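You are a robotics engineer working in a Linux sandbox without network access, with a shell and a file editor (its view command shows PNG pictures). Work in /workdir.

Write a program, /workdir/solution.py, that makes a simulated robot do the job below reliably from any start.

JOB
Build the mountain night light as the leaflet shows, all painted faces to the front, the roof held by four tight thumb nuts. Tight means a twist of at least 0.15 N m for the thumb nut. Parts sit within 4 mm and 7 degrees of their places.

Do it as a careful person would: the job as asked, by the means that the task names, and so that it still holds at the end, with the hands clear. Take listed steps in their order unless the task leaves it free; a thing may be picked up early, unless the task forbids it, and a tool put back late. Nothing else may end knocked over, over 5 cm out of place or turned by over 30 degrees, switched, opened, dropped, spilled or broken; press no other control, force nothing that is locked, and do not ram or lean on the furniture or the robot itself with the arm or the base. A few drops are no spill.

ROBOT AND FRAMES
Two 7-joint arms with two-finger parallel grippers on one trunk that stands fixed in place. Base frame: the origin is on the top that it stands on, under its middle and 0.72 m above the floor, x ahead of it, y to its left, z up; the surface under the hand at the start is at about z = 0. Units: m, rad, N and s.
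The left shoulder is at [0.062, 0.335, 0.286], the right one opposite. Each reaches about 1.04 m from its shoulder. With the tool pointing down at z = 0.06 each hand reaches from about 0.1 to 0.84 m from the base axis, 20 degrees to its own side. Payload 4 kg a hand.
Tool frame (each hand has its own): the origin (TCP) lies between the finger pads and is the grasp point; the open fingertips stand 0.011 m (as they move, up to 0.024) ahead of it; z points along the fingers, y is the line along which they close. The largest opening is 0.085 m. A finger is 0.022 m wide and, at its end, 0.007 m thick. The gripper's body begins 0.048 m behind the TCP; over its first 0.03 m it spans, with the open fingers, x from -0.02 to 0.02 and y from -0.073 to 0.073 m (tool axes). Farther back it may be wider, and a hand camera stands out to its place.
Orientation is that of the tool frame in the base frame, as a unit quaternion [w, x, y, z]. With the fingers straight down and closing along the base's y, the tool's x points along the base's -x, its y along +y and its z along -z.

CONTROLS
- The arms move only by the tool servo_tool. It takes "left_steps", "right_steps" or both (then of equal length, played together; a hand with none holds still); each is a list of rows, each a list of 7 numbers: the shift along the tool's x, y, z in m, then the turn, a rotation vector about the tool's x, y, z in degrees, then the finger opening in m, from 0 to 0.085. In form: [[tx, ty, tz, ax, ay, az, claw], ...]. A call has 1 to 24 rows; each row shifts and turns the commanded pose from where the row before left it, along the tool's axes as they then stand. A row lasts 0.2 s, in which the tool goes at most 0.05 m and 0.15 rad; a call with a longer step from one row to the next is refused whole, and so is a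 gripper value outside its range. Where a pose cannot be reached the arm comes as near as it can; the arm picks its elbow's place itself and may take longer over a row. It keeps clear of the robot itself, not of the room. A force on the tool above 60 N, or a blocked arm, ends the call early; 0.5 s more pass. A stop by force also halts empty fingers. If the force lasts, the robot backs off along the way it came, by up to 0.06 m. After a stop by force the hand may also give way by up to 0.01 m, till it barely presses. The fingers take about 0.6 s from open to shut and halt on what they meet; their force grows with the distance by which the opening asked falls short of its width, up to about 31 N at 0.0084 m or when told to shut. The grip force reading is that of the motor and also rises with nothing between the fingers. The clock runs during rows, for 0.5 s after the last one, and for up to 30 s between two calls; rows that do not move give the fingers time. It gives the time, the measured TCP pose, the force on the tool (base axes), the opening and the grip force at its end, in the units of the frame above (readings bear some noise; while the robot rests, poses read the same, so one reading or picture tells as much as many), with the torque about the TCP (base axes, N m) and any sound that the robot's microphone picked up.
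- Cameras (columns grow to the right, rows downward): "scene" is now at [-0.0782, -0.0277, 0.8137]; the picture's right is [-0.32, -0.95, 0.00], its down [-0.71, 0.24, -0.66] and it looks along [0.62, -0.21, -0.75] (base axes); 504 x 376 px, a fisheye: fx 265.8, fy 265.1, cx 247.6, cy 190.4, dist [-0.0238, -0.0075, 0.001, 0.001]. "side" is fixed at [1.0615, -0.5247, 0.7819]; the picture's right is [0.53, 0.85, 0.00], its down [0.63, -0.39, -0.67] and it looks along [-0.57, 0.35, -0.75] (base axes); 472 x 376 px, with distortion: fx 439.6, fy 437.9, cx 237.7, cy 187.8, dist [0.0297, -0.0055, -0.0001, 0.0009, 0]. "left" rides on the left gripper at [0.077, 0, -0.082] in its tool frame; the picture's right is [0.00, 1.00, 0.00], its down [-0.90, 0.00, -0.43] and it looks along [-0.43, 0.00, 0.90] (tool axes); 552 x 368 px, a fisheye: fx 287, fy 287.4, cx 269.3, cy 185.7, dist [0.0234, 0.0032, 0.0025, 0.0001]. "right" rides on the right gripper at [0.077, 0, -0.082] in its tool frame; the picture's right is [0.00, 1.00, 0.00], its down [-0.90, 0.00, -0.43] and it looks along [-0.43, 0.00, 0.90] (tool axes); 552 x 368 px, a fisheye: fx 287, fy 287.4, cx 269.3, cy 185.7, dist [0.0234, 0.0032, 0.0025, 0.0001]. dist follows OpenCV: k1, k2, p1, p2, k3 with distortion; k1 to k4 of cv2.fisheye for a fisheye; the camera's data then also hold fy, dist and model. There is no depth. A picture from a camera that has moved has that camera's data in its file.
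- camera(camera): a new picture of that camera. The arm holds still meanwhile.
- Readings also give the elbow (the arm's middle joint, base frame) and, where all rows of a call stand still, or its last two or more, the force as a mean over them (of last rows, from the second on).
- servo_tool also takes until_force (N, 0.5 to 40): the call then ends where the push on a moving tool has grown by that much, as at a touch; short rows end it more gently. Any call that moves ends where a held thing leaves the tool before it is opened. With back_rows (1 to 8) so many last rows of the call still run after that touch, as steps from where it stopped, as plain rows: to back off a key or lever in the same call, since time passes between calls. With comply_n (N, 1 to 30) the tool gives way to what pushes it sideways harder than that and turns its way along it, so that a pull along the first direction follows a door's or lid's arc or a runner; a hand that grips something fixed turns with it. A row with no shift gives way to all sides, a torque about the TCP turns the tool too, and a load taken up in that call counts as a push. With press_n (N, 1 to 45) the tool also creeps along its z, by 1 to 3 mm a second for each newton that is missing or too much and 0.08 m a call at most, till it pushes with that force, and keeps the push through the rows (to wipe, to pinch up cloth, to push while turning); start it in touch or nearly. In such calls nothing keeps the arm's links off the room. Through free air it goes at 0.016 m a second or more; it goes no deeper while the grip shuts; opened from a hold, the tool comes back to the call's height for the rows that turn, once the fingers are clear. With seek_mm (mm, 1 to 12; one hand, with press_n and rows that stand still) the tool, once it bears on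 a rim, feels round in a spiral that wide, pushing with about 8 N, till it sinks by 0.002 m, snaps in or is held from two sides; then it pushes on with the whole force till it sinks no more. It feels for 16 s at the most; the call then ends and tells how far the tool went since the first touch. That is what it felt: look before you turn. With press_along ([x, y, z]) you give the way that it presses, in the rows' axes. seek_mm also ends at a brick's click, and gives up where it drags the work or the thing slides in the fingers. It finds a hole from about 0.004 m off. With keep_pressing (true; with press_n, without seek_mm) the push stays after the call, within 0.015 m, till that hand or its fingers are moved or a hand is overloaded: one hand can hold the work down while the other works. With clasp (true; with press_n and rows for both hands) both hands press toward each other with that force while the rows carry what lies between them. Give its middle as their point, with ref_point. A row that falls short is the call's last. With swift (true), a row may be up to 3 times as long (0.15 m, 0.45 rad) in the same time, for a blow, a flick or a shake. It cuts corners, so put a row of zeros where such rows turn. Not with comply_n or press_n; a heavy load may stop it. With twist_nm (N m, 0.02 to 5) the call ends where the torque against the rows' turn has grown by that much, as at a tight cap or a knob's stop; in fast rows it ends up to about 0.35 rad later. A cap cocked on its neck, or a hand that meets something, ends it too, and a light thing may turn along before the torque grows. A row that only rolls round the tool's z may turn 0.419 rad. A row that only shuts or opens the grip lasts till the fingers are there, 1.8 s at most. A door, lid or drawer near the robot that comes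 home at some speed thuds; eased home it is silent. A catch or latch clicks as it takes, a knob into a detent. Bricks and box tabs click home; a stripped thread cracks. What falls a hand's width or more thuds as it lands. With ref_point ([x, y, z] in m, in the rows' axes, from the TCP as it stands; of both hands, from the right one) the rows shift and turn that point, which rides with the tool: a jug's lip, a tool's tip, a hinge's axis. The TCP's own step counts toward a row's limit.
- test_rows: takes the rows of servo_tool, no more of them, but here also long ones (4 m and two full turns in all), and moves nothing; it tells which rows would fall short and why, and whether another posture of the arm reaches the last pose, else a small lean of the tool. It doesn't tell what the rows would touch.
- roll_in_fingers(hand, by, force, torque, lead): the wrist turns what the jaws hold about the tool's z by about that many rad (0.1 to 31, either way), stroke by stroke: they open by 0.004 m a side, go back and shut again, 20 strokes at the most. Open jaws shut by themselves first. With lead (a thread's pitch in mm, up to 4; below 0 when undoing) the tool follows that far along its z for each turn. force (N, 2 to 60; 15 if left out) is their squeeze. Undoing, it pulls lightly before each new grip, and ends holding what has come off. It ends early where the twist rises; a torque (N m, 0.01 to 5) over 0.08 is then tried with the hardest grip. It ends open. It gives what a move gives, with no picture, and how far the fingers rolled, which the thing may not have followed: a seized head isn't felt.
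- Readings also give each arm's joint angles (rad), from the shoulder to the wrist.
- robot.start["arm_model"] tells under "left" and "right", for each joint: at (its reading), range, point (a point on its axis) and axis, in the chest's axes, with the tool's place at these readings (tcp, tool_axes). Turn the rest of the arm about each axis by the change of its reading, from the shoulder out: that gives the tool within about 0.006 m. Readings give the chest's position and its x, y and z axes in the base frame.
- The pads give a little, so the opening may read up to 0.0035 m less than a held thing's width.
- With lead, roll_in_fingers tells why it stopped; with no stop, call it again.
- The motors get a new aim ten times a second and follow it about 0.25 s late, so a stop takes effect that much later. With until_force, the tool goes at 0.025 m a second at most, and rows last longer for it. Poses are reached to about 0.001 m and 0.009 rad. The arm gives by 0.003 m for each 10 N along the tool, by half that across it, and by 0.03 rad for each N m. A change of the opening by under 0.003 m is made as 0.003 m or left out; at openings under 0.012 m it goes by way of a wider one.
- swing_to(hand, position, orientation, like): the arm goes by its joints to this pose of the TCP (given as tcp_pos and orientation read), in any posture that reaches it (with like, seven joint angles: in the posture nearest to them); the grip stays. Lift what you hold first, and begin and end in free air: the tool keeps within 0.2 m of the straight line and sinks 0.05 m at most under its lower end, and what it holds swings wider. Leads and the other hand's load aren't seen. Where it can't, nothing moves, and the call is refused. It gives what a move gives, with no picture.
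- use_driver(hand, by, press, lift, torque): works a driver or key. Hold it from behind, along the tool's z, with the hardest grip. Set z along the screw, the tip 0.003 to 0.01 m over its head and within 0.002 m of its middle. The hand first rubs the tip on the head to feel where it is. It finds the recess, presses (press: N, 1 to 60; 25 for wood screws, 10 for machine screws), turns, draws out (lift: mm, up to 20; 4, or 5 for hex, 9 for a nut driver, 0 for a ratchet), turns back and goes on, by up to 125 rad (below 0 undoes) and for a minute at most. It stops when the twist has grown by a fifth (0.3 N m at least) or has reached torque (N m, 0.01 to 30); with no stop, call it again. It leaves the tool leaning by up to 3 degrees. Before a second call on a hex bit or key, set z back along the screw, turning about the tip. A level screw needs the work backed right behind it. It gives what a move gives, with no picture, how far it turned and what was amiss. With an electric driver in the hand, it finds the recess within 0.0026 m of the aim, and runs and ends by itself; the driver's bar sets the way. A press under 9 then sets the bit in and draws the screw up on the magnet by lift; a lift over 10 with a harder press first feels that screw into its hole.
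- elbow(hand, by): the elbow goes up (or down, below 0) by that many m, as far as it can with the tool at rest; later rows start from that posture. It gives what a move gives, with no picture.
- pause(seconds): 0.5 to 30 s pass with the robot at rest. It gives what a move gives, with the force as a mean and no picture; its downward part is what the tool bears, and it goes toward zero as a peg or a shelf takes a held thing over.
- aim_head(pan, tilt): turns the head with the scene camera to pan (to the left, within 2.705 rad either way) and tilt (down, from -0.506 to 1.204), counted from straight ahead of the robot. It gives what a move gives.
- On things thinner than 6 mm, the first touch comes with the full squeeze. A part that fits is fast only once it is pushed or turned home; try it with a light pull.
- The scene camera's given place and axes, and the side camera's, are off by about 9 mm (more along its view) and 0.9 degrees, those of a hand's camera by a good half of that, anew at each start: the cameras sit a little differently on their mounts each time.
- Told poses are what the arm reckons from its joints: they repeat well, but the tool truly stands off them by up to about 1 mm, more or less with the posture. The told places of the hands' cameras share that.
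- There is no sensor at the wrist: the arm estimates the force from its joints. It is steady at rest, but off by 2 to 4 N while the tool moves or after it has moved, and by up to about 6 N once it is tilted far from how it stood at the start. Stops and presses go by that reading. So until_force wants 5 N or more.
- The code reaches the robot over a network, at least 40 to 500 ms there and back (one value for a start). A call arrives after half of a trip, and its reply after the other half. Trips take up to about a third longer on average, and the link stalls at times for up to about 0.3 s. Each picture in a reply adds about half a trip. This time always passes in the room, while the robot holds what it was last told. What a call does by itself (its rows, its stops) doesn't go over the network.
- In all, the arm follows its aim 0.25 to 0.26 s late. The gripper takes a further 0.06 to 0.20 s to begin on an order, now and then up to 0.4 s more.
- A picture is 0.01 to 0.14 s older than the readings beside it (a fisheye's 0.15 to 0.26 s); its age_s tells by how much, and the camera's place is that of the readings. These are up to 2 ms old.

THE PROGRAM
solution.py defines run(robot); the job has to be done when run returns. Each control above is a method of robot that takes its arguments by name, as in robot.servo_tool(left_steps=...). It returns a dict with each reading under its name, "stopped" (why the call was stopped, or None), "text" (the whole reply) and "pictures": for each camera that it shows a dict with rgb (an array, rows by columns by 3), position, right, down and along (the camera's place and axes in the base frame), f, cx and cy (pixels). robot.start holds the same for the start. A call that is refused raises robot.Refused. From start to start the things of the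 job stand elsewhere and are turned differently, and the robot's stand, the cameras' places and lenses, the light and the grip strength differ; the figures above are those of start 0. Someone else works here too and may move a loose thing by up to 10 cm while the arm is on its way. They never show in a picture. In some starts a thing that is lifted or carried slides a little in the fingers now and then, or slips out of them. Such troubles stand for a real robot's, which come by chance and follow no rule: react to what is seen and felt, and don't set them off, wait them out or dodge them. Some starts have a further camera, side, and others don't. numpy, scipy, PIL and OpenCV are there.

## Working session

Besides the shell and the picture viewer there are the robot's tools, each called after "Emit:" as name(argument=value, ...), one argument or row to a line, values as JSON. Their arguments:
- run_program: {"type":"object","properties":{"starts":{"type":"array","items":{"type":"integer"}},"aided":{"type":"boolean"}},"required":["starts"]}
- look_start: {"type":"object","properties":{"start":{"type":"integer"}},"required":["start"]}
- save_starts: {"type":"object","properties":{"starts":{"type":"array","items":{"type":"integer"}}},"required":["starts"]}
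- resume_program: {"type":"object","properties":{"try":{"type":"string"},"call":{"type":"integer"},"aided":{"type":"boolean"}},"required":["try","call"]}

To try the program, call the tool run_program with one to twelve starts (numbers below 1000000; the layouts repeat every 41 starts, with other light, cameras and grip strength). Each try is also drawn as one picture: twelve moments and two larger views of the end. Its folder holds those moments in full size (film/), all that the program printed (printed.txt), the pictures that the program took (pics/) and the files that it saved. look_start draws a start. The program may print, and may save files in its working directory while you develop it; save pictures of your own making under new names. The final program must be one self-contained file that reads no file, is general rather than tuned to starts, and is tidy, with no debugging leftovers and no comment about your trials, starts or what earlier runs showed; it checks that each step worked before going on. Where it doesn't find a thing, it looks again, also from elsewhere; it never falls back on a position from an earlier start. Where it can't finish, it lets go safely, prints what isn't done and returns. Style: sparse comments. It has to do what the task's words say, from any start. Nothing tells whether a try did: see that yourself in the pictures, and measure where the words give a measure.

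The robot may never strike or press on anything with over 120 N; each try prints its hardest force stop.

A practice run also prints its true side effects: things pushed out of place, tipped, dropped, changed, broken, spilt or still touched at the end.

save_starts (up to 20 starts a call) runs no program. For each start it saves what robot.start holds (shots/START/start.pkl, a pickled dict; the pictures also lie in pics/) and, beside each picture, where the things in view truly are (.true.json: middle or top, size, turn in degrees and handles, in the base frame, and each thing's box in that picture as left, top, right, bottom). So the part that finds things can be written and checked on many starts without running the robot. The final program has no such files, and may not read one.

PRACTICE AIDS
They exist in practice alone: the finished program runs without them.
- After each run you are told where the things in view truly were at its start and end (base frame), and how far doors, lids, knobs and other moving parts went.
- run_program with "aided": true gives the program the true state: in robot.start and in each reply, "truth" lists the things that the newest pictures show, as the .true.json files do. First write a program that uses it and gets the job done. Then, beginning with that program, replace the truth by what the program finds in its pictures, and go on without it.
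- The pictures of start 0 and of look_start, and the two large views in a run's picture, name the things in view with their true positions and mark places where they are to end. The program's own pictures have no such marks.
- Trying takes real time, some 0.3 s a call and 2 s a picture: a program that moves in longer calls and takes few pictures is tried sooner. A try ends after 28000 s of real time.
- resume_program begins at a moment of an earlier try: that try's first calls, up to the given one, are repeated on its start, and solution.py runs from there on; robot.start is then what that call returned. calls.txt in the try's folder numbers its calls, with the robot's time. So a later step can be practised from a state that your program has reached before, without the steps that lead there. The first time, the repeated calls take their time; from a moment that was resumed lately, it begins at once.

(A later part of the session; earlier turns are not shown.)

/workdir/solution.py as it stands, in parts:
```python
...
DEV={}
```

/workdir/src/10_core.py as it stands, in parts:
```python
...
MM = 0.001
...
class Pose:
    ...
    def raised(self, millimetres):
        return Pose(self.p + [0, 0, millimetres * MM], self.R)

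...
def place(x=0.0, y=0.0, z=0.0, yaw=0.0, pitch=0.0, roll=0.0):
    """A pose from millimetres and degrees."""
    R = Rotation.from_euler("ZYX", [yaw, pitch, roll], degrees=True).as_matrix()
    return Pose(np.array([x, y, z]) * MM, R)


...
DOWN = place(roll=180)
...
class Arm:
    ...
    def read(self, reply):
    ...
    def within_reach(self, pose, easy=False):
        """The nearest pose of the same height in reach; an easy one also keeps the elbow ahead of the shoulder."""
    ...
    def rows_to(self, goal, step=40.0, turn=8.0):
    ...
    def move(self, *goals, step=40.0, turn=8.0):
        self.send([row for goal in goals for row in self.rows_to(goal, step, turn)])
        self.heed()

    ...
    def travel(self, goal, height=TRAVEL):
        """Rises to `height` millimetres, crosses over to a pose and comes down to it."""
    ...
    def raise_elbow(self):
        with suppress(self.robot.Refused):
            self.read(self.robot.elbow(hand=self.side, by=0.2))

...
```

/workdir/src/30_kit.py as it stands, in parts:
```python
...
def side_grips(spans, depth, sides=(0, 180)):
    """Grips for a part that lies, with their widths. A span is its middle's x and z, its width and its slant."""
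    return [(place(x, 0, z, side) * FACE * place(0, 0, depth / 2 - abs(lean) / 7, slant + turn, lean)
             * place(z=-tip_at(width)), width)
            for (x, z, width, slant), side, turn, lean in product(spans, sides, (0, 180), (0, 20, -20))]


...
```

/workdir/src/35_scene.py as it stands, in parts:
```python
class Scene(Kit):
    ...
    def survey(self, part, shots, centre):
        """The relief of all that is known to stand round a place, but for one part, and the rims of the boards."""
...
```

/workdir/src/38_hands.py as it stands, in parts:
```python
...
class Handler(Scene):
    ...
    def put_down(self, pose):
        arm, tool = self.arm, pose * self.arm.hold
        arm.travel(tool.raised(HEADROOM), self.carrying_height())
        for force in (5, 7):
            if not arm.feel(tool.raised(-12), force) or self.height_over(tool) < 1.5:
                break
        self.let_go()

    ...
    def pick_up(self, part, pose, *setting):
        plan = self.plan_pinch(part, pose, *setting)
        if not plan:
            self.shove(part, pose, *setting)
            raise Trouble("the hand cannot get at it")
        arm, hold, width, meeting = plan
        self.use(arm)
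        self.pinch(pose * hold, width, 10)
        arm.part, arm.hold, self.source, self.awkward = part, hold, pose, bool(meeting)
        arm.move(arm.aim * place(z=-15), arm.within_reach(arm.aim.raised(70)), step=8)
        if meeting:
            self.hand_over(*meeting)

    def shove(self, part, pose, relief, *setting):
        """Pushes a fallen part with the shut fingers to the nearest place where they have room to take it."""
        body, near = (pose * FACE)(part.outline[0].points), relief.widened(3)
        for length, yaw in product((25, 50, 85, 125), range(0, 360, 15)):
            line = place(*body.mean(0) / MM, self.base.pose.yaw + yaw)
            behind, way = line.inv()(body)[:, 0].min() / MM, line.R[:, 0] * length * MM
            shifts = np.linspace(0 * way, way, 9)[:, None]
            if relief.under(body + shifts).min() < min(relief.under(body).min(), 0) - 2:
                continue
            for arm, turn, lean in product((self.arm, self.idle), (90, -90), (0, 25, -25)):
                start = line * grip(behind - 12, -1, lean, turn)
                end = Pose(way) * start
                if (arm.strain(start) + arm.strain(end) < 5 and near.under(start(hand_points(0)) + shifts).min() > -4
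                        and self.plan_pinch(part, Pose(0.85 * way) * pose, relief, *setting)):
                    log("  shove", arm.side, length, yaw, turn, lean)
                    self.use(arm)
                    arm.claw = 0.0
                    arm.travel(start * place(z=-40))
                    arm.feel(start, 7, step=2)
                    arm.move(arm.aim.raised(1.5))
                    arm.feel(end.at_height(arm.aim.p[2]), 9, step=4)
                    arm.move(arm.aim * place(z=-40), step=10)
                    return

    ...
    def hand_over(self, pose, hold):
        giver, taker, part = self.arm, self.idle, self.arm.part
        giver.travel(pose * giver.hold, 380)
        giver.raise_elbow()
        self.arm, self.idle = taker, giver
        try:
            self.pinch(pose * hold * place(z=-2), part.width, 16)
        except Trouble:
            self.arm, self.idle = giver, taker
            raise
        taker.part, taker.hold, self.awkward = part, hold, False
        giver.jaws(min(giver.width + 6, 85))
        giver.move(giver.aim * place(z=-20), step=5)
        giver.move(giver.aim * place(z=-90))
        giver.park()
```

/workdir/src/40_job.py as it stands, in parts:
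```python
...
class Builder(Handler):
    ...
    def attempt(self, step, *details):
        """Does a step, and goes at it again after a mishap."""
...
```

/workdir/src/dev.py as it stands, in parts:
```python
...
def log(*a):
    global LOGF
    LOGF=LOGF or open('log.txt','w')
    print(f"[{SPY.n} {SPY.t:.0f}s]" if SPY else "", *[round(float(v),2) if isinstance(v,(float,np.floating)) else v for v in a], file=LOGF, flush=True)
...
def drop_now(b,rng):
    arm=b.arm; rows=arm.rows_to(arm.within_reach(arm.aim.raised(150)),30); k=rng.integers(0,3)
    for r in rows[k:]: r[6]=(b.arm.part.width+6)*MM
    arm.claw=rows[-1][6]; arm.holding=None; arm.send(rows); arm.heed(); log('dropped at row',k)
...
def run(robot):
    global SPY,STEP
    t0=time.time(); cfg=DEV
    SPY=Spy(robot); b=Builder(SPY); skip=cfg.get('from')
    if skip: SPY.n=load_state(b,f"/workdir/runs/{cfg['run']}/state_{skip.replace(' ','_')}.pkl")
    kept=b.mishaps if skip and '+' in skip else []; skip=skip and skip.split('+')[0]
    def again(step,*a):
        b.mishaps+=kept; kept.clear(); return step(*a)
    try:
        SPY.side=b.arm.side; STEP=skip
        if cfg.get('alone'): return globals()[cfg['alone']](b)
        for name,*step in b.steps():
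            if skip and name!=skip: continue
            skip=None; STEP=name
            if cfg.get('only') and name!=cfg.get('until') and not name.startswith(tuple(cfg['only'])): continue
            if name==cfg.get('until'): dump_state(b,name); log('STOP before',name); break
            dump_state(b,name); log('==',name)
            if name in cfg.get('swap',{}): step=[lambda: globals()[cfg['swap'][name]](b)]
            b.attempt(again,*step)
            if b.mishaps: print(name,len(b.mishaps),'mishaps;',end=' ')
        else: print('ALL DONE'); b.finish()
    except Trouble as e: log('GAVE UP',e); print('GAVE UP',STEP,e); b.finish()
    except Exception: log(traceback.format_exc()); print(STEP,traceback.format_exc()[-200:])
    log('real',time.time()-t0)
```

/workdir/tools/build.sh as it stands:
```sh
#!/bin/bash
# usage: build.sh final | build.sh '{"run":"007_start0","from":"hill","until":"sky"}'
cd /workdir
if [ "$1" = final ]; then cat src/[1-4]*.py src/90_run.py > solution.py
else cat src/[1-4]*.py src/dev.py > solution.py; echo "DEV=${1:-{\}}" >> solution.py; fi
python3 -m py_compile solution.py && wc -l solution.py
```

```bash
cd /workdir && sed -i 's/product((25, 50, 85, 125), range/product((20, 35, 55, 75, 100, 125), range/; s/Pose(0.85 \* way)/Pose(0.9 * way)/' src/38_hands.py && sed -i 's/(0, 180), (0, 20, -20))\]/(0, 180), (0, 16, -16, 30, -30))]/' src/30_kit.py && python3 - <<'E'
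p='/workdir/src/38_hands.py'; s=open(p).read()
s=s.replace('''        giver.travel(pose * giver.hold, 380)
        giver.raise_elbow()
''','''        offer = pose * giver.hold
        giver.travel(place(*offer.p / MM, offer.yaw) * DOWN, 300)
        giver.raise_elbow()
        giver.move(offer)
        giver.raise_elbow()
''')
s=s.replace('''        arm.move(arm.aim * place(z=-15), arm.within_reach(arm.aim.raised(70)), step=8)
''','''        arm.move(arm.aim * place(z=-15), arm.within_reach(arm.aim.raised(70)), step=8)
''')
s=s.replace("giver.travel(place(*offer.p / MM, offer.yaw) * DOWN, 300)","giver.travel(place(*offer.p[:2] / MM, 320, offer.yaw) * DOWN, 300)")
open(p,'w').write(s)
E
tools/build.sh && python3 -W ignore tools/rec.py 0/86 3/181 11/181 4/151 19/183 7/191 3/87 3/328 19/328 2/233 3/233 | grep -v standing
```

```text
1691 solution.py
0/86 cabin
   TROUBLE the hand cannot get at it
   right 0 s 0 cpu {}
3/181 light bar
     pick up 52 58.91 right False [-36.65 -22.48 -13.   164.     0.    90.  ] 26 [ 366.12  112.32   29.59 -141.86   16.17  172.42]
     shove left 20 60 90 0
   TROUBLE the hand cannot get at it
   left 17 s 0 cpu {'jump': 7, 'swivel': 42, 'j6': 77, '-j6': -48, '-j2': -35}
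11/181 light bar
     pick up 6 57.77 right False [-44.65 -22.48 -13.   164.     0.    90.  ] 26 [466.53 133.13  37.79  43.86  15.54 179.54]
     shove left 75 0 90 -25
   TROUBLE the hand cannot get at it
   left 21 s 1 cpu {'jump': 12, 'swivel': 42, 'j6': 78, '-j6': -31, '-j2': -29}
4/151 light bar
   TROUBLE the hand cannot get at it
   right 0 s 1 cpu {}
19/183 light bar
     pick up 2 69.84 right False [ 50.07  22.19 -13.   -30.     0.    90.  ] 26 [562.24 -81.17  37.63  -4.02  29.45 176.03]
     shove right 75 0 90 -25
   TROUBLE the hand cannot get at it
   right 16 s 1 cpu {'jump': 4, 'swivel': 9, 'j6': 83, '-j6': -61, '-j2': -33}
7/191 light bar
     pick up 3 62.84 left False [ 44.65  22.48 -13.   164.     0.   -90.  ] 26 [ 493.57  164.88   36.22 -130.9   -15.46  177.36]
     shove left 75 0 90 -25
   TROUBLE the hand cannot get at it
   left 21 s 1 cpu {'jump': 14, 'swivel': 36, 'j6': 78, '-j6': -24, '-j2': -26}
3/87 pine
     pick up 18 39.95 right False [  18.8    0.    -0.8 -180.    90.     0. ] 4.0 [ 552.57 -169.07   30.02  145.16  -15.75 -177.74]
   left 88 s 1 cpu {'jump': 12, 'swivel': 48, 'j6': 104, '-j6': -60, '-j2': 12, 'flip': 'left'}
3/328 pillar
     pick up 6 64.71 right False [  6.69 -18.37 -97.28 -70.   -60.     0.  ] 16 [668.72 -47.95  40.33 124.74 -29.24 176.67]
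     shove left 20 270 90 -25
   TROUBLE the hand cannot get at it
   left 12 s 1 cpu {'jump': 5, 'swivel': 21, 'j6': 99, '-j6': -78, '-j2': -47}
19/328 pillar
     fallen 0.54 [196.77 -56.22  72.59  94.41   0.42  -1.12] 3428
     pick up 54 1.1 right True [  0.    0.    6.3   0.    0.  180. ] 16 [ 646.8  -220.07  112.89   95.81    0.42  178.88]
   right 29 s 11 cpu {'jump': 10, 'swivel': 13, 'j6': 87, '-j6': -47, '-j2': -24}
2/233 left screen
     pick up 84 33.55 right False [ 39.5  22.6  32.   90.  -90.    0. ] 10.5 [ 269.3  -133.25   44.71  -51.12    0.1  -179.99]
   left 78 s 1 cpu {'jump': 11, 'swivel': 37, 'j6': 103, '-j6': -17, '-j2': 12, 'flip': 'right'}
3/233 left screen
     fallen 0.66 [-292.81  131.82  -10.37 -107.21   -0.09  102.72] 2056
     pick up 83 35.14 right False [-39.5   23.93  38.22  90.   -74.     0.  ] 10.5 [ 130.85  -63.11   38.5  -157.14   -3.28 -179.91]
   left 82 s 12 cpu {'jump': 12, 'swivel': 34, 'j6': 104, '-j6': -17, '-j2': 12, 'flip': 'right'}
```

```bash
cd /workdir && python3 - <<'E'
p='/workdir/src/dev.py'; s=open(p).read()
s=s.replace('''    arm=b.arm; rows=arm.rows_to(arm.within_reach(arm.aim.raised(150)),30); k=rng.integers(0,3)
''','''    arm=b.arm; off=b.source.R@[rng.uniform(-4,4),rng.choice([-1,1])*rng.uniform(3,7),0]*MM
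    arm.move(Pose(off)*arm.aim); rows=arm.rows_to(arm.within_reach(arm.aim.raised(150)),30); k=rng.integers(0,2)
''')
s=s.replace('''    t0=time.time(); cfg=DEV
''','''    t0=time.time(); cfg=DEV; cfg.update(cfg.get('per',{}).get(os.getcwd().split('start')[-1],{}))
''')
s=s.replace('''            b.attempt(again,*step)
''','''            try: b.attempt(again,*step)
            except Trouble as e:
                if not cfg.get('drop'): raise
                log('FAILED',e); print('FAILED',end=' ')
                with suppress(Trouble):
                    if b.arm.holding: b.put_down(b.source)
                for r in b.racks: r.load.pop(name,None)
''')
open(p,'w').write(s)
E
python3 tools/fake.py 0 3 | cut -c1-300
tools/build.sh '{"cap":2000,"per":{"0":{"drop":["title plate","tent","hill","light bar","pillar 4"],"until":"roof"},"3":{"drop":["pine","cabin","forest","light bar","left screen","pillar 1"],"until":"roof"},"4":{"drop":["title plate","pine","mountain","light bar","sky"],"until":"pillar 1"},"11":{"drop":["tent","forest","hill","right screen","pillar 2"],"until":"roof"},"19":{"drop":["cabin","mountain","left screen","roof","nut 1"],"until":"nut 3"},"7":{"drop":["title plate","cabin","mountain","light bar","roof"],"until":"nut 1"},"10":{"drop":["pine","forest","right screen","pillar 3","nut 1"],"until":"nut 2"}}}'
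```

```text
0 3 right 1056 {'jump': (42, 'title plate'), 'swivel': (33, 'pillar 1'), 'j6': (112, 'tightening nut 2'), '-j6': (-19, 'tightening nut 2'), '-j2': (12, 'mountain'), 'flip': ('right', 'hill')}
3 40 left 1026 {'jump': (17, 'pillar 2'), 'swivel': (66, 'survey'), 'j6': (111, 'tightening nut 1'), '-j6': (-8, 'tightening nut 2'), '-j2': (6, 'tightening nut 4'), 'flip': ('right', 'tightening nut 2')}
1698 solution.py
```

Emit:
run_program(
  starts=[9,2,8,14,60,0,3,4,11,19,7,10],
  aided=true,
)

```text
start 9: the program ran to its end; ended at 2001 s after 859 calls; force stops 0; side effects: none; picture: runs/026_start9/film.png
truly, at the start (base frame, m): night light base middle [0.497, -0.136, 0.079], turned 6.0 degrees; title plate middle [0.27, -0.279, 0.022], turned 6.0 degrees; tent figure middle [0.51, -0.262, 0.029], turned 6.0 degrees; pine figure middle [0.452, -0.268, 0.035], turned 6.0 degrees; cabin figure middle [0.569, -0.256, 0.03], turned 6.0 degrees; forest panel middle [0.266, -0.242, 0.037], turned 6.0 degrees; hill panel middle [0.263, -0.206, 0.042], turned 6.0 degrees; mountain panel middle [0.259, -0.169, 0.054], turned 6.0 degrees; sky panel middle [0.255, -0.132, 0.063], turned 6.0 degrees; side screen middle [0.251, -0.093, 0.063], turned 6.0 degrees; side screen middle [0.248, -0.054, 0.063], turned 6.0 degrees; light bar middle [0.485, -0.021, 0.021], turned 6.0 degrees; night light roof middle [0.71, -0.057, 0.034], turned 6.0 degrees; corner pillar middle [0.652, -0.177, 0.058], turned 6.0 degrees; corner pillar middle [0.7, -0.173, 0.058], turned 6.0 degrees; corner pillar middle [0.747, -0.168, 0.058], turned 6.0 degrees
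truly, at the end (base frame, m): night light base middle [0.503, -0.131, 0.079], turned 2.0 degrees; title plate middle [0.505, -0.191, 0.036], turned 2.0 degrees; tent figure middle [0.504, -0.17, 0.043], turned 3.0 degrees; pine figure middle [0.463, -0.172, 0.049], turned 2.0 degrees; cabin figure middle [0.544, -0.169, 0.044], turned 2.0 degrees; forest panel middle [0.504, -0.149, 0.051], turned 2.0 degrees; hill panel middle [0.503, -0.129, 0.056], turned 2.0 degrees; mountain panel middle [0.502, -0.109, 0.068], turned 2.0 degrees; sky panel middle [0.501, -0.072, 0.077], turned 2.0 degrees; side screen middle [0.425, -0.134, 0.077], turned 92.0 degrees; side screen middle [0.581, -0.127, 0.077], turned 92.0 degrees; light bar middle [0.502, -0.091, 0.035], turned 2.0 degrees; night light roof middle [0.503, -0.131, 0.147], turned 2.0 degrees; corner pillar middle [0.423, -0.076, 0.084], turned 7.0 degrees; corner pillar middle [0.578, -0.07, 0.084], turned 4.0 degrees; corner pillar middle [0.428, -0.192, 0.084], turned 2.0 degrees
sky 1 mishaps; tightening nut 2 File "solution.py", line 1627, in call
    if s.t>DEV.get('cap',2300): raise RuntimeError('dev time cap')
                                ^^^^^^^^^^^^^^^^^^^^^^^^^^^^^^^^^^
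RuntimeError: dev time cap

start 2: the program ran to its end; ended at 2001 s after 929 calls; force stops 0; side effects: light nut1 is still touched; picture: runs/026_start2/film.png
truly, at the start (base frame, m): night light base middle [0.448, -0.028, 0.079], turned 41.0 degrees; title plate middle [0.344, -0.276, 0.022], turned 41.0 degrees; tent figure middle [0.531, -0.124, 0.029], turned 41.0 degrees; pine figure middle [0.487, -0.162, 0.035], turned 41.0 degrees; cabin figure middle [0.576, -0.085, 0.03], turned 41.0 degrees; forest panel middle [0.32, -0.248, 0.037], turned 41.0 degrees; hill panel middle [0.296, -0.22, 0.042], turned 41.0 degrees; mountain panel middle [0.272, -0.192, 0.054], turned 41.0 degrees; sky panel middle [0.248, -0.164, 0.063], turned 41.0 degrees; side screen middle [0.222, -0.134, 0.063], turned 41.0 degrees; side screen middle [0.197, -0.105, 0.063], turned 41.0 degrees; light bar middle [0.372, 0.059, 0.021], turned 41.0 degrees; night light roof middle [0.577, 0.159, 0.034], turned 41.0 degrees; corner pillar middle [0.598, 0.027, 0.058], turned 41.0 degrees; corner pillar middle [0.635, 0.058, 0.058], turned 41.0 degrees; corner pillar middle [0.671, 0.09, 0.058], turned 41.0 degrees
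truly, at the end (base frame, m): night light base middle [0.454, -0.027, 0.079], turned 38.0 degrees; title plate middle [0.491, -0.074, 0.036], turned 38.0 degrees; tent figure middle [0.478, -0.059, 0.043], turned 38.0 degrees; pine figure middle [0.445, -0.084, 0.049], turned 38.0 degrees; cabin figure middle [0.51, -0.034, 0.044], turned 38.0 degrees; forest panel middle [0.465, -0.042, 0.051], turned 38.0 degrees; hill panel middle [0.453, -0.026, 0.056], turned 38.0 degrees; mountain panel middle [0.441, -0.01, 0.068], turned 38.0 degrees; sky panel middle [0.418, 0.019, 0.077], turned 38.0 degrees; side screen middle [0.393, -0.076, 0.077], turned -52.0 degrees; side screen middle [0.516, 0.02, 0.077], turned -52.0 degrees; light bar middle [0.43, 0.004, 0.035], turned 38.0 degrees; night light roof middle [0.455, -0.028, 0.147], turned 38.0 degrees; corner pillar middle [0.358, -0.03, 0.084], turned 38.0 degrees; corner pillar middle [0.48, 0.066, 0.084], turned 50.0 degrees; corner pillar middle [0.428, -0.121, 0.084], turned 38.0 degrees
pine 1 mishaps; tightening nut 1 1 mishaps; tightening nut 2 File "solution.py", line 1627, in call
    if s.t>DEV.get('cap',2300): raise RuntimeError('dev time cap')
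                                ^^^^^^^^^^^^^^^^^^^^^^^^^^^^^^^^^^
RuntimeError: dev time cap

start 8: the program ran to its end; ended at 1971 s after 881 calls; force stops 0; side effects: none; picture: runs/026_start8/film.png
truly, at the start (base frame, m): night light base middle [0.477, 0.042, 0.079], turned 50.0 degrees; title plate middle [0.415, -0.219, 0.022], turned 50.0 degrees; tent figure middle [0.574, -0.04, 0.029], turned 50.0 degrees; pine figure middle [0.537, -0.084, 0.035], turned 50.0 degrees; cabin figure middle [0.613, 0.006, 0.03], turned 50.0 degrees; forest panel middle [0.386, -0.195, 0.037], turned 50.0 degrees; hill panel middle [0.358, -0.171, 0.042], turned 50.0 degrees; mountain panel middle [0.329, -0.148, 0.054], turned 50.0 degrees; sky panel middle [0.301, -0.124, 0.063], turned 50.0 degrees; side screen middle [0.271, -0.099, 0.063], turned 50.0 degrees; side screen middle [0.241, -0.074, 0.063], turned 50.0 degrees; light bar middle [0.389, 0.116, 0.021], turned 50.0 degrees; night light roof middle [0.575, 0.247, 0.034], turned 50.0 degrees; corner pillar middle [0.617, 0.12, 0.058], turned 50.0 degrees; corner pillar middle [0.648, 0.157, 0.058], turned 50.0 degrees; corner pillar middle [0.679, 0.194, 0.058], turned 50.0 degrees
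truly, at the end (base frame, m): night light base middle [0.481, 0.043, 0.079], turned 49.0 degrees; title plate middle [0.526, 0.004, 0.036], turned 49.0 degrees; tent figure middle [0.51, 0.017, 0.043], turned 49.0 degrees; pine figure middle [0.483, -0.014, 0.049], turned 49.0 degrees; cabin figure middle [0.536, 0.048, 0.044], turned 49.0 degrees; forest panel middle [0.495, 0.031, 0.051], turned 49.0 degrees; hill panel middle [0.479, 0.044, 0.056], turned 49.0 degrees; mountain panel middle [0.465, 0.057, 0.068], turned 49.0 degrees; sky panel middle [0.437, 0.082, 0.077], turned 49.0 degrees; side screen middle [0.43, -0.016, 0.077], turned -41.0 degrees; side screen middle [0.532, 0.102, 0.077], turned -41.0 degrees; light bar middle [0.45, 0.069, 0.035], turned 49.0 degrees; night light roof middle [0.481, 0.043, 0.147], turned 49.0 degrees; corner pillar middle [0.576, 0.065, 0.084], turned 50.0 degrees; corner pillar middle [0.387, 0.022, 0.084], turned 61.0 degrees; corner pillar middle [0.474, -0.054, 0.084], turned 59.0 degrees
tightening nut 2 1 mishaps; tightening nut 3 1 mishaps; tightening nut 4 1 mishaps; ALL DONE

start 14: the program ran to its end; ended at 1698 s after 805 calls; force stops 0; side effects: none; picture: runs/026_start14/film.png
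truly, at the start (base frame, m): night light base middle [0.477, -0.21, 0.079], turned -1.0 degrees; title plate middle [0.235, -0.326, 0.022], turned -1.0 degrees; tent figure middle [0.475, -0.337, 0.029], turned -1.0 degrees; pine figure middle [0.417, -0.336, 0.035], turned -1.0 degrees; cabin figure middle [0.535, -0.338, 0.03], turned -1.0 degrees; forest panel middle [0.236, -0.289, 0.037], turned -1.0 degrees; hill panel middle [0.236, -0.252, 0.042], turned -1.0 degrees; mountain panel middle [0.237, -0.215, 0.054], turned -1.0 degrees; sky panel middle [0.238, -0.178, 0.063], turned -1.0 degrees; side screen middle [0.239, -0.139, 0.063], turned -1.0 degrees; side screen middle [0.239, -0.1, 0.063], turned -1.0 degrees; light bar middle [0.479, -0.095, 0.021], turned -1.0 degrees; night light roof middle [0.698, -0.157, 0.034], turned -1.0 degrees; corner pillar middle [0.626, -0.27, 0.058], turned -1.0 degrees; corner pillar middle [0.674, -0.271, 0.058], turned -1.0 degrees; corner pillar middle [0.722, -0.272, 0.058], turned -1.0 degrees
truly, at the end (base frame, m): night light base middle [0.479, -0.21, 0.079], turned -3.0 degrees; title plate middle [0.476, -0.27, 0.036], turned -3.0 degrees; tent figure middle [0.477, -0.249, 0.043], turned -3.0 degrees; pine figure middle [0.435, -0.246, 0.049], turned -3.0 degrees; cabin figure middle [0.517, -0.251, 0.044], turned -3.0 degrees; forest panel middle [0.478, -0.228, 0.051], turned -3.0 degrees; hill panel middle [0.479, -0.208, 0.056], turned -4.0 degrees; mountain panel middle [0.48, -0.188, 0.068], turned -3.0 degrees; sky panel middle [0.482, -0.151, 0.077], turned -3.0 degrees; side screen middle [0.401, -0.205, 0.077], turned 87.0 degrees; side screen middle [0.557, -0.214, 0.077], turned 86.0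 degrees; light bar middle [0.481, -0.169, 0.035], turned -4.0 degrees; night light roof middle [0.479, -0.209, 0.147], turned -3.0 degrees; corner pillar middle [0.554, -0.272, 0.084], turned -3.0 degrees; corner pillar middle [0.397, -0.263, 0.084], turned -3.0 degrees; corner pillar middle [0.405, -0.147, 0.084], turned 3.0 degrees
roof 1 mishaps; GAVE UP tightening nut 2 a pose is out of reach

start 60: the program ran to its end; ended at 1988 s after 874 calls; force stops 0; side effects: none; picture: runs/026_start60/film.png
truly, at the start (base frame, m): night light base middle [0.449, -0.168, 0.079], turned 2.0 degrees; title plate middle [0.213, -0.295, 0.022], turned 2.0 degrees; tent figure middle [0.453, -0.295, 0.029], turned 2.0 degrees; pine figure middle [0.395, -0.296, 0.035], turned 2.0 degrees; cabin figure middle [0.513, -0.293, 0.03], turned 2.0 degrees; forest panel middle [0.211, -0.258, 0.037], turned 2.0 degrees; hill panel middle [0.21, -0.221, 0.042], turned 2.0 degrees; mountain panel middle [0.209, -0.184, 0.054], turned 2.0 degrees; sky panel middle [0.208, -0.147, 0.063], turned 2.0 degrees; side screen middle [0.207, -0.108, 0.063], turned 2.0 degrees; side screen middle [0.206, -0.069, 0.063], turned 2.0 degrees; light bar middle [0.445, -0.053, 0.021], turned 2.0 degrees; night light roof middle [0.667, -0.104, 0.034], turned 2.0 degrees; corner pillar middle [0.6, -0.22, 0.058], turned 2.0 degrees; corner pillar middle [0.648, -0.218, 0.058], turned 2.0 degrees; corner pillar middle [0.696, -0.217, 0.058], turned 2.0 degrees
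truly, at the end (base frame, m): night light base middle [0.451, -0.18, 0.079], turned 5.0 degrees; title plate middle [0.457, -0.24, 0.036], turned 5.0 degrees; tent figure middle [0.454, -0.219, 0.043], turned 5.0 degrees; pine figure middle [0.413, -0.223, 0.049], turned 5.0 degrees; cabin figure middle [0.494, -0.215, 0.044], turned 5.0 degrees; forest panel middle [0.453, -0.198, 0.051], turned 5.0 degrees; hill panel middle [0.451, -0.178, 0.056], turned 5.0 degrees; mountain panel middle [0.449, -0.161, 0.068], turned 5.0 degrees; sky panel middle [0.488, -0.023, 0.01], turned -16.0 degrees; side screen middle [0.373, -0.188, 0.077], turned 95.0 degrees; side screen middle [0.531, -0.173, 0.077], turned 95.0 degrees; light bar middle [0.448, -0.14, 0.035], turned 5.0 degrees; night light roof middle [0.667, -0.104, 0.034], turned 2.0 degrees; corner pillar middle [0.436, -0.073, 0.016], turned -111.0 degrees; corner pillar middle [0.473, -0.132, 0.056], turned -87.0 degrees; corner pillar middle [0.449, -0.113, 0.084], turned 12.0 degrees
title plate 2 mishaps; right screen 1 mishaps; solution.py:1253: UserWarning: Gimbal lock detected. Setting third angle to zero since it is not possible to uniquely determine all angles.
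  plan = self.plan_pinch(part, pose, *setting)
GAVE UP pillar 1 the pillar is not in sight

start 0: the program ran to its end; ended at 2001 s after 1427 calls; force stops 0; side effects: none; picture: runs/026_start0/film.png
truly, at the start (base frame, m): night light base middle [0.512, -0.171, 0.079], turned 3.0 degrees; title plate middle [0.277, -0.301, 0.022], turned 3.0 degrees; tent figure middle [0.517, -0.297, 0.029], turned 3.0 degrees; pine figure middle [0.459, -0.3, 0.035], turned 3.0 degrees; cabin figure middle [0.577, -0.295, 0.03], turned 3.0 degrees; forest panel middle [0.276, -0.264, 0.037], turned 3.0 degrees; hill panel middle [0.274, -0.227, 0.042], turned 3.0 degrees; mountain panel middle [0.272, -0.19, 0.054], turned 3.0 degrees; sky panel middle [0.271, -0.153, 0.063], turned 3.0 degrees; side screen middle [0.269, -0.114, 0.063], turned 3.0 degrees; side screen middle [0.267, -0.075, 0.063], turned 3.0 degrees; light bar middle [0.507, -0.056, 0.021], turned 3.0 degrees; night light roof middle [0.729, -0.104, 0.034], turned 3.0 degrees; corner pillar middle [0.664, -0.221, 0.058], turned 3.0 degrees; corner pillar middle [0.712, -0.219, 0.058], turned 3.0 degrees; corner pillar middle [0.76, -0.217, 0.058], turned 3.0 degrees
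truly, at the end (base frame, m): night light base middle [0.513, -0.178, 0.079], turned 2.0 degrees; title plate middle [0.278, -0.301, 0.022], turned 2.0 degrees; tent figure middle [0.514, -0.217, 0.043], turned 2.0 degrees; pine figure middle [0.473, -0.219, 0.049], turned 2.0 degrees; cabin figure middle [0.555, -0.215, 0.044], turned 2.0 degrees; forest panel middle [0.513, -0.196, 0.051], turned 2.0 degrees; hill panel middle [0.513, -0.176, 0.056], turned 2.0 degrees; mountain panel middle [0.511, -0.156, 0.068], turned 2.0 degrees; sky panel middle [0.51, -0.119, 0.077], turned 2.0 degrees; side screen middle [0.435, -0.181, 0.077], turned 92.0 degrees; side screen middle [0.591, -0.174, 0.077], turned 92.0 degrees; light bar middle [0.51, -0.138, 0.035], turned 2.0 degrees; night light roof middle [0.73, -0.104, 0.034], turned 3.0 degrees; corner pillar middle [0.432, -0.123, 0.084], turned 1.0 degrees; corner pillar middle [0.589, -0.117, 0.084], turned 4.0 degrees; corner pillar middle [0.437, -0.239, 0.084], turned 13.0 degrees
FAILED title plate 8 mishaps; tent 1 mishaps; hill 1 mishaps; light bar 2 mishaps; pillar 4 File "solution.py", line 1627, in call
    if s.t>DEV.get('cap',2300): raise RuntimeError('dev time cap')
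                                ^^^^^^^^^^^^^^^^^^^^^^^^^^^^^^^^^^
RuntimeError: dev time cap

start 3: the program ran to its end; ended at 2000 s after 1076 calls; force stops 0; side effects: light forest is still touched; picture: runs/026_start3/film.png
truly, at the start (base frame, m): night light base middle [0.495, 0.005, 0.079], turned 40.0 degrees; title plate middle [0.389, -0.242, 0.022], turned 40.0 degrees; tent figure middle [0.576, -0.092, 0.029], turned 40.0 degrees; pine figure middle [0.532, -0.13, 0.035], turned 40.0 degrees; cabin figure middle [0.622, -0.053, 0.03], turned 40.0 degrees; forest panel middle [0.365, -0.213, 0.037], turned 40.0 degrees; hill panel middle [0.341, -0.185, 0.042], turned 40.0 degrees; mountain panel middle [0.317, -0.157, 0.054], turned 40.0 degrees; sky panel middle [0.293, -0.129, 0.063], turned 40.0 degrees; side screen middle [0.268, -0.099, 0.063], turned 40.0 degrees; side screen middle [0.243, -0.069, 0.063], turned 40.0 degrees; light bar middle [0.42, 0.093, 0.021], turned 40.0 degrees; night light roof middle [0.626, 0.19, 0.034], turned 40.0 degrees; corner pillar middle [0.646, 0.058, 0.058], turned 40.0 degrees; corner pillar middle [0.683, 0.089, 0.058], turned 40.0 degrees; corner pillar middle [0.719, 0.12, 0.058], turned 40.0 degrees
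truly, at the end (base frame, m): night light base middle [0.492, 0.006, 0.079], turned 40.0 degrees; title plate middle [0.53, -0.04, 0.036], turned 40.0 degrees; tent figure middle [0.517, -0.024, 0.043], turned 40.0 degrees; pine figure middle [0.54, -0.132, 0.047], turned 41.0 degrees; cabin figure middle [0.547, 0.001, 0.044], turned 40.0 degrees; forest panel middle [0.503, -0.008, 0.06], turned 40.0 degrees; hill panel middle [0.341, -0.185, 0.042], turned 40.0 degrees; mountain panel middle [0.317, -0.157, 0.054], turned 40.0 degrees; sky panel middle [0.293, -0.129, 0.063], turned 40.0 degrees; side screen middle [0.268, -0.099, 0.063], turned 40.0 degrees; side screen middle [0.243, -0.069, 0.063], turned 40.0 degrees; light bar middle [0.421, 0.092, 0.021], turned 40.0 degrees; night light roof middle [0.585, 0.255, 0.031], turned 42.0 degrees; corner pillar middle [0.646, 0.058, 0.058], turned 40.0 degrees; corner pillar middle [0.683, 0.089, 0.058], turned 40.0 degrees; corner pillar middle [0.72, 0.12, 0.058], turned 40.0 degrees
solution.py:1253: UserWarning: Gimbal lock detected. Setting third angle to zero since it is not possible to uniquely determine all angles.
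  plan = self.plan_pinch(part, pose, *setting)
FAILED pine 8 mishaps; cabin 1 mishaps; forest File "solution.py", line 1627, in call
    if s.t>DEV.get('cap',2300): raise RuntimeError('dev time cap')
                                ^^^^^^^^^^^^^^^^^^^^^^^^^^^^^^^^^^
RuntimeError: dev time cap

start 4: the program ran to its end; ended at 2001 s after 1335 calls; force stops 1, the hardest at 60 N; side effects: none; picture: runs/026_start4/film.png
truly, at the start (base frame, m): night light base middle [0.469, -0.137, 0.079], turned 3.0 degrees; title plate middle [0.236, -0.27, 0.022], turned 3.0 degrees; tent figure middle [0.476, -0.264, 0.029], turned 3.0 degrees; pine figure middle [0.418, -0.267, 0.035], turned 3.0 degrees; cabin figure middle [0.536, -0.26, 0.03], turned 3.0 degrees; forest panel middle [0.234, -0.234, 0.037], turned 3.0 degrees; hill panel middle [0.232, -0.197, 0.042], turned 3.0 degrees; mountain panel middle [0.23, -0.16, 0.054], turned 3.0 degrees; sky panel middle [0.228, -0.123, 0.063], turned 3.0 degrees; side screen middle [0.225, -0.084, 0.063], turned 3.0 degrees; side screen middle [0.223, -0.045, 0.063], turned 3.0 degrees; light bar middle [0.462, -0.022, 0.021], turned 3.0 degrees; night light roof middle [0.685, -0.067, 0.034], turned 3.0 degrees; corner pillar middle [0.622, -0.185, 0.058], turned 3.0 degrees; corner pillar middle [0.67, -0.182, 0.058], turned 3.0 degrees; corner pillar middle [0.718, -0.179, 0.058], turned 3.0 degrees
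truly, at the end (base frame, m): night light base middle [0.467, -0.163, 0.079], turned 1.0 degrees; title plate middle [0.468, -0.223, 0.036], turned 1.0 degrees; tent figure middle [0.476, -0.264, 0.029], turned 3.0 degrees; pine figure middle [0.469, -0.202, 0.049], turned 1.0 degrees; cabin figure middle [0.536, -0.26, 0.03], turned 3.0 degrees; forest panel middle [0.468, -0.181, 0.051], turned 1.0 degrees; hill panel middle [0.468, -0.161, 0.056], turned 1.0 degrees; mountain panel middle [0.235, -0.218, 0.022], turned 3.0 degrees; sky panel middle [0.228, -0.123, 0.063], turned 3.0 degrees; side screen middle [0.225, -0.084, 0.063], turned 3.0 degrees; side screen middle [0.223, -0.045, 0.063], turned 3.0 degrees; light bar middle [0.462, -0.022, 0.021], turned 3.0 degrees; night light roof middle [0.685, -0.067, 0.034], turned 3.0 degrees; corner pillar middle [0.622, -0.185, 0.058], turned 3.0 degrees; corner pillar middle [0.67, -0.182, 0.058], turned 3.0 degrees; corner pillar middle [0.718, -0.18, 0.058], turned 3.0 degrees
title plate 5 mishaps; FAILED pine 8 mishaps; tent 1 mishaps; FAILED cabin 8 mishaps; mountain File "solution.py", line 1627, in call
    if s.t>DEV.get('cap',2300): raise RuntimeError('dev time cap')
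                                ^^^^^^^^^^^^^^^^^^^^^^^^^^^^^^^^^^
RuntimeError: dev time cap

start 11: the program ran to its end; ended at 1442 s after 831 calls; force stops 0; side effects: none; picture: runs/026_start11/film.png
truly, at the start (base frame, m): night light base middle [0.452, -0.011, 0.079], turned 46.0 degrees; title plate middle [0.37, -0.266, 0.022], turned 46.0 degrees; tent figure middle [0.543, -0.099, 0.029], turned 46.0 degrees; pine figure middle [0.502, -0.141, 0.035], turned 46.0 degrees; cabin figure middle [0.584, -0.056, 0.03], turned 46.0 degrees; forest panel middle [0.344, -0.24, 0.037], turned 46.0 degrees; hill panel middle [0.317, -0.215, 0.042], turned 46.0 degrees; mountain panel middle [0.291, -0.189, 0.054], turned 46.0 degrees; sky panel middle [0.264, -0.163, 0.063], turned 46.0 degrees; side screen middle [0.236, -0.136, 0.063], turned 46.0 degrees; side screen middle [0.208, -0.108, 0.063], turned 46.0 degrees; light bar middle [0.369, 0.07, 0.021], turned 46.0 degrees; night light roof middle [0.564, 0.187, 0.034], turned 46.0 degrees; corner pillar middle [0.597, 0.057, 0.058], turned 46.0 degrees; corner pillar middle [0.631, 0.092, 0.058], turned 46.0 degrees; corner pillar middle [0.664, 0.126, 0.058], turned 46.0 degrees
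truly, at the end (base frame, m): night light base middle [0.452, -0.01, 0.079], turned 46.0 degrees; title plate middle [0.495, -0.052, 0.036], turned 46.0 degrees; tent figure middle [0.479, -0.037, 0.043], turned 46.0 degrees; pine figure middle [0.451, -0.067, 0.049], turned 46.0 degrees; cabin figure middle [0.508, -0.009, 0.044], turned 46.0 degrees; forest panel middle [0.326, -0.222, 0.022], turned 46.0 degrees; hill panel middle [0.45, -0.009, 0.056], turned 46.0 degrees; mountain panel middle [0.436, 0.005, 0.068], turned 46.0 degrees; sky panel middle [0.409, 0.031, 0.077], turned 46.0 degrees; side screen middle [0.397, -0.066, 0.077], turned -44.0 degrees; side screen middle [0.506, 0.046, 0.077], turned -44.0 degrees; light bar middle [0.423, 0.019, 0.035], turned 46.0 degrees; night light roof middle [0.564, 0.187, 0.034], turned 46.0 degrees; corner pillar middle [0.355, -0.025, 0.084], turned 45.0 degrees; corner pillar middle [0.548, 0.006, 0.084], turned -31.0 degrees; corner pillar middle [0.464, 0.086, 0.084], turned 45.0 degrees
tent 1 mishaps; FAILED forest 8 mishaps; hill 1 mishaps; right screen 1 mishaps; pillar 2 1 mishaps; solution.py:1253: UserWarning: Gimbal lock detected. Setting third angle to zero since it is not possible to uniquely determine all angles.
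  plan = self.plan_pinch(part, pose, *setting)

start 19: the program ran to its end; ended at 2004 s after 872 calls; force stops 0; side effects: none; picture: runs/026_start19/film.png
truly, at the start (base frame, m): night light base middle [0.449, -0.168, 0.079], turned 2.0 degrees; title plate middle [0.212, -0.295, 0.022], turned 2.0 degrees; tent figure middle [0.453, -0.295, 0.029], turned 2.0 degrees; pine figure middle [0.395, -0.297, 0.035], turned 2.0 degrees; cabin figure middle [0.513, -0.293, 0.03], turned 2.0 degrees; forest panel middle [0.211, -0.258, 0.037], turned 2.0 degrees; hill panel middle [0.21, -0.221, 0.042], turned 2.0 degrees; mountain panel middle [0.209, -0.184, 0.054], turned 2.0 degrees; sky panel middle [0.208, -0.147, 0.063], turned 2.0 degrees; side screen middle [0.207, -0.108, 0.063], turned 2.0 degrees; side screen middle [0.206, -0.069, 0.063], turned 2.0 degrees; light bar middle [0.445, -0.053, 0.021], turned 2.0 degrees; night light roof middle [0.667, -0.104, 0.034], turned 2.0 degrees; corner pillar middle [0.6, -0.22, 0.058], turned 2.0 degrees; corner pillar middle [0.648, -0.219, 0.058], turned 2.0 degrees; corner pillar middle [0.696, -0.217, 0.058], turned 2.0 degrees
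truly, at the end (base frame, m): night light base middle [0.449, -0.167, 0.079], turned 0.0 degrees; title plate middle [0.449, -0.227, 0.036], turned 0.0 degrees; tent figure middle [0.449, -0.207, 0.043], turned -1.0 degrees; pine figure middle [0.408, -0.206, 0.049], turned 0.0 degrees; cabin figure middle [0.489, -0.207, 0.044], turned 0.0 degrees; forest panel middle [0.45, -0.185, 0.051], turned -1.0 degrees; hill panel middle [0.45, -0.165, 0.056], turned -1.0 degrees; mountain panel middle [0.211, -0.228, 0.022], turned 3.0 degrees; sky panel middle [0.45, -0.109, 0.077], turned 0.0 degrees; side screen middle [0.371, -0.167, 0.077], turned -91.0 degrees; side screen middle [0.527, -0.168, 0.077], turned 89.0 degrees; light bar middle [0.45, -0.127, 0.035], turned 0.0 degrees; night light roof middle [0.449, -0.167, 0.147], turned 0.0 degrees; corner pillar middle [0.527, -0.225, 0.084], turned -1.0 degrees; corner pillar middle [0.528, -0.11, 0.084], turned 0.0 degrees; corner pillar middle [0.371, -0.225, 0.084], turned 0.0 degrees
cabin 1 mishaps; FAILED mountain 3 mishaps; solution.py:1253: UserWarning: Gimbal lock detected. Setting third angle to zero since it is not possible to uniquely determine all angles.
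  plan = self.plan_pinch(part, pose, *setting)
left screen 1 mishaps; roof 1 mishaps; nut 1 1 mishaps; screwing down nut 2 File "solution.py", line 1627, in call
    if s.t>DEV.get('cap',2300): raise RuntimeError('dev time cap')
                                ^^^^^^^^^^^^^^^^^^^^^^^^^^^^^^^^^^
RuntimeError: dev time cap

start 7: the program ran to its end; ended at 2002 s after 1009 calls; force stops 0; side effects: none; picture: runs/026_start7/film.png
truly, at the start (base frame, m): night light base middle [0.492, 0.023, 0.079], turned 51.0 degrees; title plate middle [0.435, -0.239, 0.022], turned 51.0 degrees; tent figure middle [0.591, -0.057, 0.029], turned 51.0 degrees; pine figure middle [0.554, -0.102, 0.035], turned 51.0 degrees; cabin figure middle [0.629, -0.01, 0.03], turned 51.0 degrees; forest panel middle [0.406, -0.216, 0.037], turned 51.0 degrees; hill panel middle [0.377, -0.193, 0.042], turned 51.0 degrees; mountain panel middle [0.348, -0.169, 0.054], turned 51.0 degrees; sky panel middle [0.319, -0.146, 0.063], turned 51.0 degrees; side screen middle [0.289, -0.122, 0.063], turned 51.0 degrees; side screen middle [0.259, -0.097, 0.063], turned 51.0 degrees; light bar middle [0.403, 0.095, 0.021], turned 51.0 degrees; night light roof middle [0.586, 0.23, 0.034], turned 51.0 degrees; corner pillar middle [0.631, 0.104, 0.058], turned 51.0 degrees; corner pillar middle [0.661, 0.141, 0.058], turned 51.0 degrees; corner pillar middle [0.691, 0.178, 0.058], turned 51.0 degrees
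truly, at the end (base frame, m): night light base middle [0.492, 0.023, 0.079], turned 51.0 degrees; title plate middle [0.419, -0.228, 0.022], turned 51.0 degrees; tent figure middle [0.523, -0.002, 0.043], turned 51.0 degrees; pine figure middle [0.497, -0.034, 0.049], turned 51.0 degrees; cabin figure middle [0.548, 0.03, 0.044], turned 51.0 degrees; forest panel middle [0.506, 0.011, 0.051], turned 51.0 degrees; hill panel middle [0.491, 0.024, 0.056], turned 51.0 degrees; mountain panel middle [0.395, -0.201, 0.025], turned 46.0 degrees; sky panel middle [0.446, 0.06, 0.077], turned 51.0 degrees; side screen middle [0.443, -0.038, 0.077], turned -39.0 degrees; side screen middle [0.541, 0.083, 0.077], turned -39.0 degrees; light bar middle [0.365, 0.123, 0.013], turned 50.0 degrees; night light roof middle [0.586, 0.23, 0.034], turned 51.0 degrees; corner pillar middle [0.398, -0.001, 0.084], turned 51.0 degrees; corner pillar middle [0.496, 0.121, 0.084], turned 51.0 degrees; corner pillar middle [0.489, -0.074, 0.084], turned 52.0 degrees
FAILED title plate 3 mishaps; cabin 1 mishaps; FAILED mountain 3 mishaps; FAILED light bar 8 mishaps; roof File "solution.py", line 1627, in call
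    if s.t>DEV.get('cap',2300): raise RuntimeError('dev time cap')
                                ^^^^^^^^^^^^^^^^^^^^^^^^^^^^^^^^^^
RuntimeError: dev time cap

start 10: the program ran to its end; ended at 2004 s after 1235 calls; force stops 0; side effects: light left is still touched; picture: runs/026_start10/film.png
truly, at the start (base frame, m): night light base middle [0.527, -0.16, 0.079], turned 5.0 degrees; title plate middle [0.299, -0.301, 0.022], turned 5.0 degrees; tent figure middle [0.539, -0.286, 0.029], turned 5.0 degrees; pine figure middle [0.481, -0.291, 0.035], turned 5.0 degrees; cabin figure middle [0.599, -0.281, 0.03], turned 5.0 degrees; forest panel middle [0.296, -0.264, 0.037], turned 5.0 degrees; hill panel middle [0.292, -0.227, 0.042], turned 5.0 degrees; mountain panel middle [0.289, -0.19, 0.054], turned 5.0 degrees; sky panel middle [0.286, -0.153, 0.063], turned 5.0 degrees; side screen middle [0.282, -0.115, 0.063], turned 5.0 degrees; side screen middle [0.279, -0.076, 0.063], turned 5.0 degrees; light bar middle [0.517, -0.045, 0.021], turned 5.0 degrees; night light roof middle [0.741, -0.083, 0.034], turned 5.0 degrees; corner pillar middle [0.682, -0.203, 0.058], turned 5.0 degrees; corner pillar middle [0.73, -0.198, 0.058], turned 5.0 degrees; corner pillar middle [0.777, -0.194, 0.058], turned 5.0 degrees
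truly, at the end (base frame, m): night light base middle [0.519, -0.154, 0.079], turned 3.0 degrees; title plate middle [0.523, -0.213, 0.036], turned 3.0 degrees; tent figure middle [0.522, -0.192, 0.043], turned 3.0 degrees; pine figure middle [0.48, -0.195, 0.049], turned 3.0 degrees; cabin figure middle [0.561, -0.19, 0.044], turned 3.0 degrees; forest panel middle [0.296, -0.263, 0.037], turned 6.0 degrees; hill panel middle [0.52, -0.152, 0.056], turned 3.0 degrees; mountain panel middle [0.519, -0.132, 0.068], turned 3.0 degrees; sky panel middle [0.516, -0.095, 0.077], turned 3.0 degrees; side screen middle [0.441, -0.158, 0.229], turned 93.0 degrees; side screen middle [0.279, -0.075, 0.063], turned 5.0 degrees; light bar middle [0.518, -0.114, 0.035], turned 3.0 degrees; night light roof middle [0.742, -0.082, 0.034], turned 5.0 degrees; corner pillar middle [0.682, -0.202, 0.058], turned 5.0 degrees; corner pillar middle [0.73, -0.197, 0.058], turned 5.0 degrees; corner pillar middle [0.778, -0.193, 0.058], turned 5.0 degrees
solution.py:1253: UserWarning: Gimbal lock detected. Setting third angle to zero since it is not possible to uniquely determine all angles.
  plan = self.plan_pinch(part, pose, *setting)
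pine 1 mishaps; FAILED forest 8 mishaps; left screen File "solution.py", line 1627, in call
    if s.t>DEV.get('cap',2300): raise RuntimeError('dev time cap')
                                ^^^^^^^^^^^^^^^^^^^^^^^^^^^^^^^^^^
RuntimeError: dev time cap
```

```bash
cd /workdir; cp -r src src_026; for s in 9 2 8 14 60; do echo "--- $s"; grep -h "TROUBLE\|GAVE" runs/026_start$s/log.txt | cut -c1-140 | uniq -f2 -c; done; grep "==" runs/026_start9/log.txt | tr '\n' ' ' | sed 's/==//g'
```

```text
--- 9
      1 [312 526s] TROUBLE it does not go in
      7 [744 1665s] TROUBLE a pose is out of reach
--- 2
      1 [144 238s] TROUBLE it does not go in
      5 [680 1493s] TROUBLE the nut does not come tight
--- 8
      3 [642 1484s] TROUBLE the nut does not come tight
--- 14
      1 [434 698s] TROUBLE it does not go in
      8 [719 1552s] TROUBLE a pose is out of reach
      1 [803 1689s] GAVE UP a pose is out of reach
--- 60
      1 [63 164s] TROUBLE it slipped out of the fingers
      1 [92 222s] TROUBLE a pose is out of reach
      1 [429 946s] TROUBLE it does not go in
      4 [476 1041s] TROUBLE it does not slide down its rod
      2 [625 1365s] TROUBLE the fingers did not close on it
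      1 [761 1713s] TROUBLE the fingers met something
      1 [869 1974s] TROUBLE the pillar is not in sight
      1 [872 1983s] GAVE UP the pillar is not in sight
[0 0s]  survey [53 113s]  title plate [77 154s]  pine [99 192s]  tent [120 224s]  cabin [141 256s]  forest [163 295s]  hill [185 334s]  mountain [206 368s]  light bar [235 407s]  sky [315 530s]   sky+1 [327 550s]  left screen [348 585s]  right screen [369 621s]  pillar 1 [391 659s]  pillar 2 [413 697s]  pillar 3 [432 729s]  pillar 4 [451 762s]  roof [472 798s]  nut 1 [490 829s]  screwing down nut 1 [513 973s]  nut 2 [545 1027s]  screwing down nut 2 [566 1158s]  nut 3 [584 1193s]  screwing down nut 3 [605 1324s]  nut 4 [626 1360s]  screwing down nut 4 [649 1504s]  tightening nut 1 [698 1587s]  tightening nut 2 [747 1668s]   tightening nut 2+1 [794 1770s]   tightening nut 2+2 [801 1778s]   tightening nut 2+3 [815 1832s]   tightening nut 2+4 [829 1887s]   tightening nut 2+5 [843 1943s]   tightening nut 2+6 [857 1998s]   tightening nut 2+7 
```

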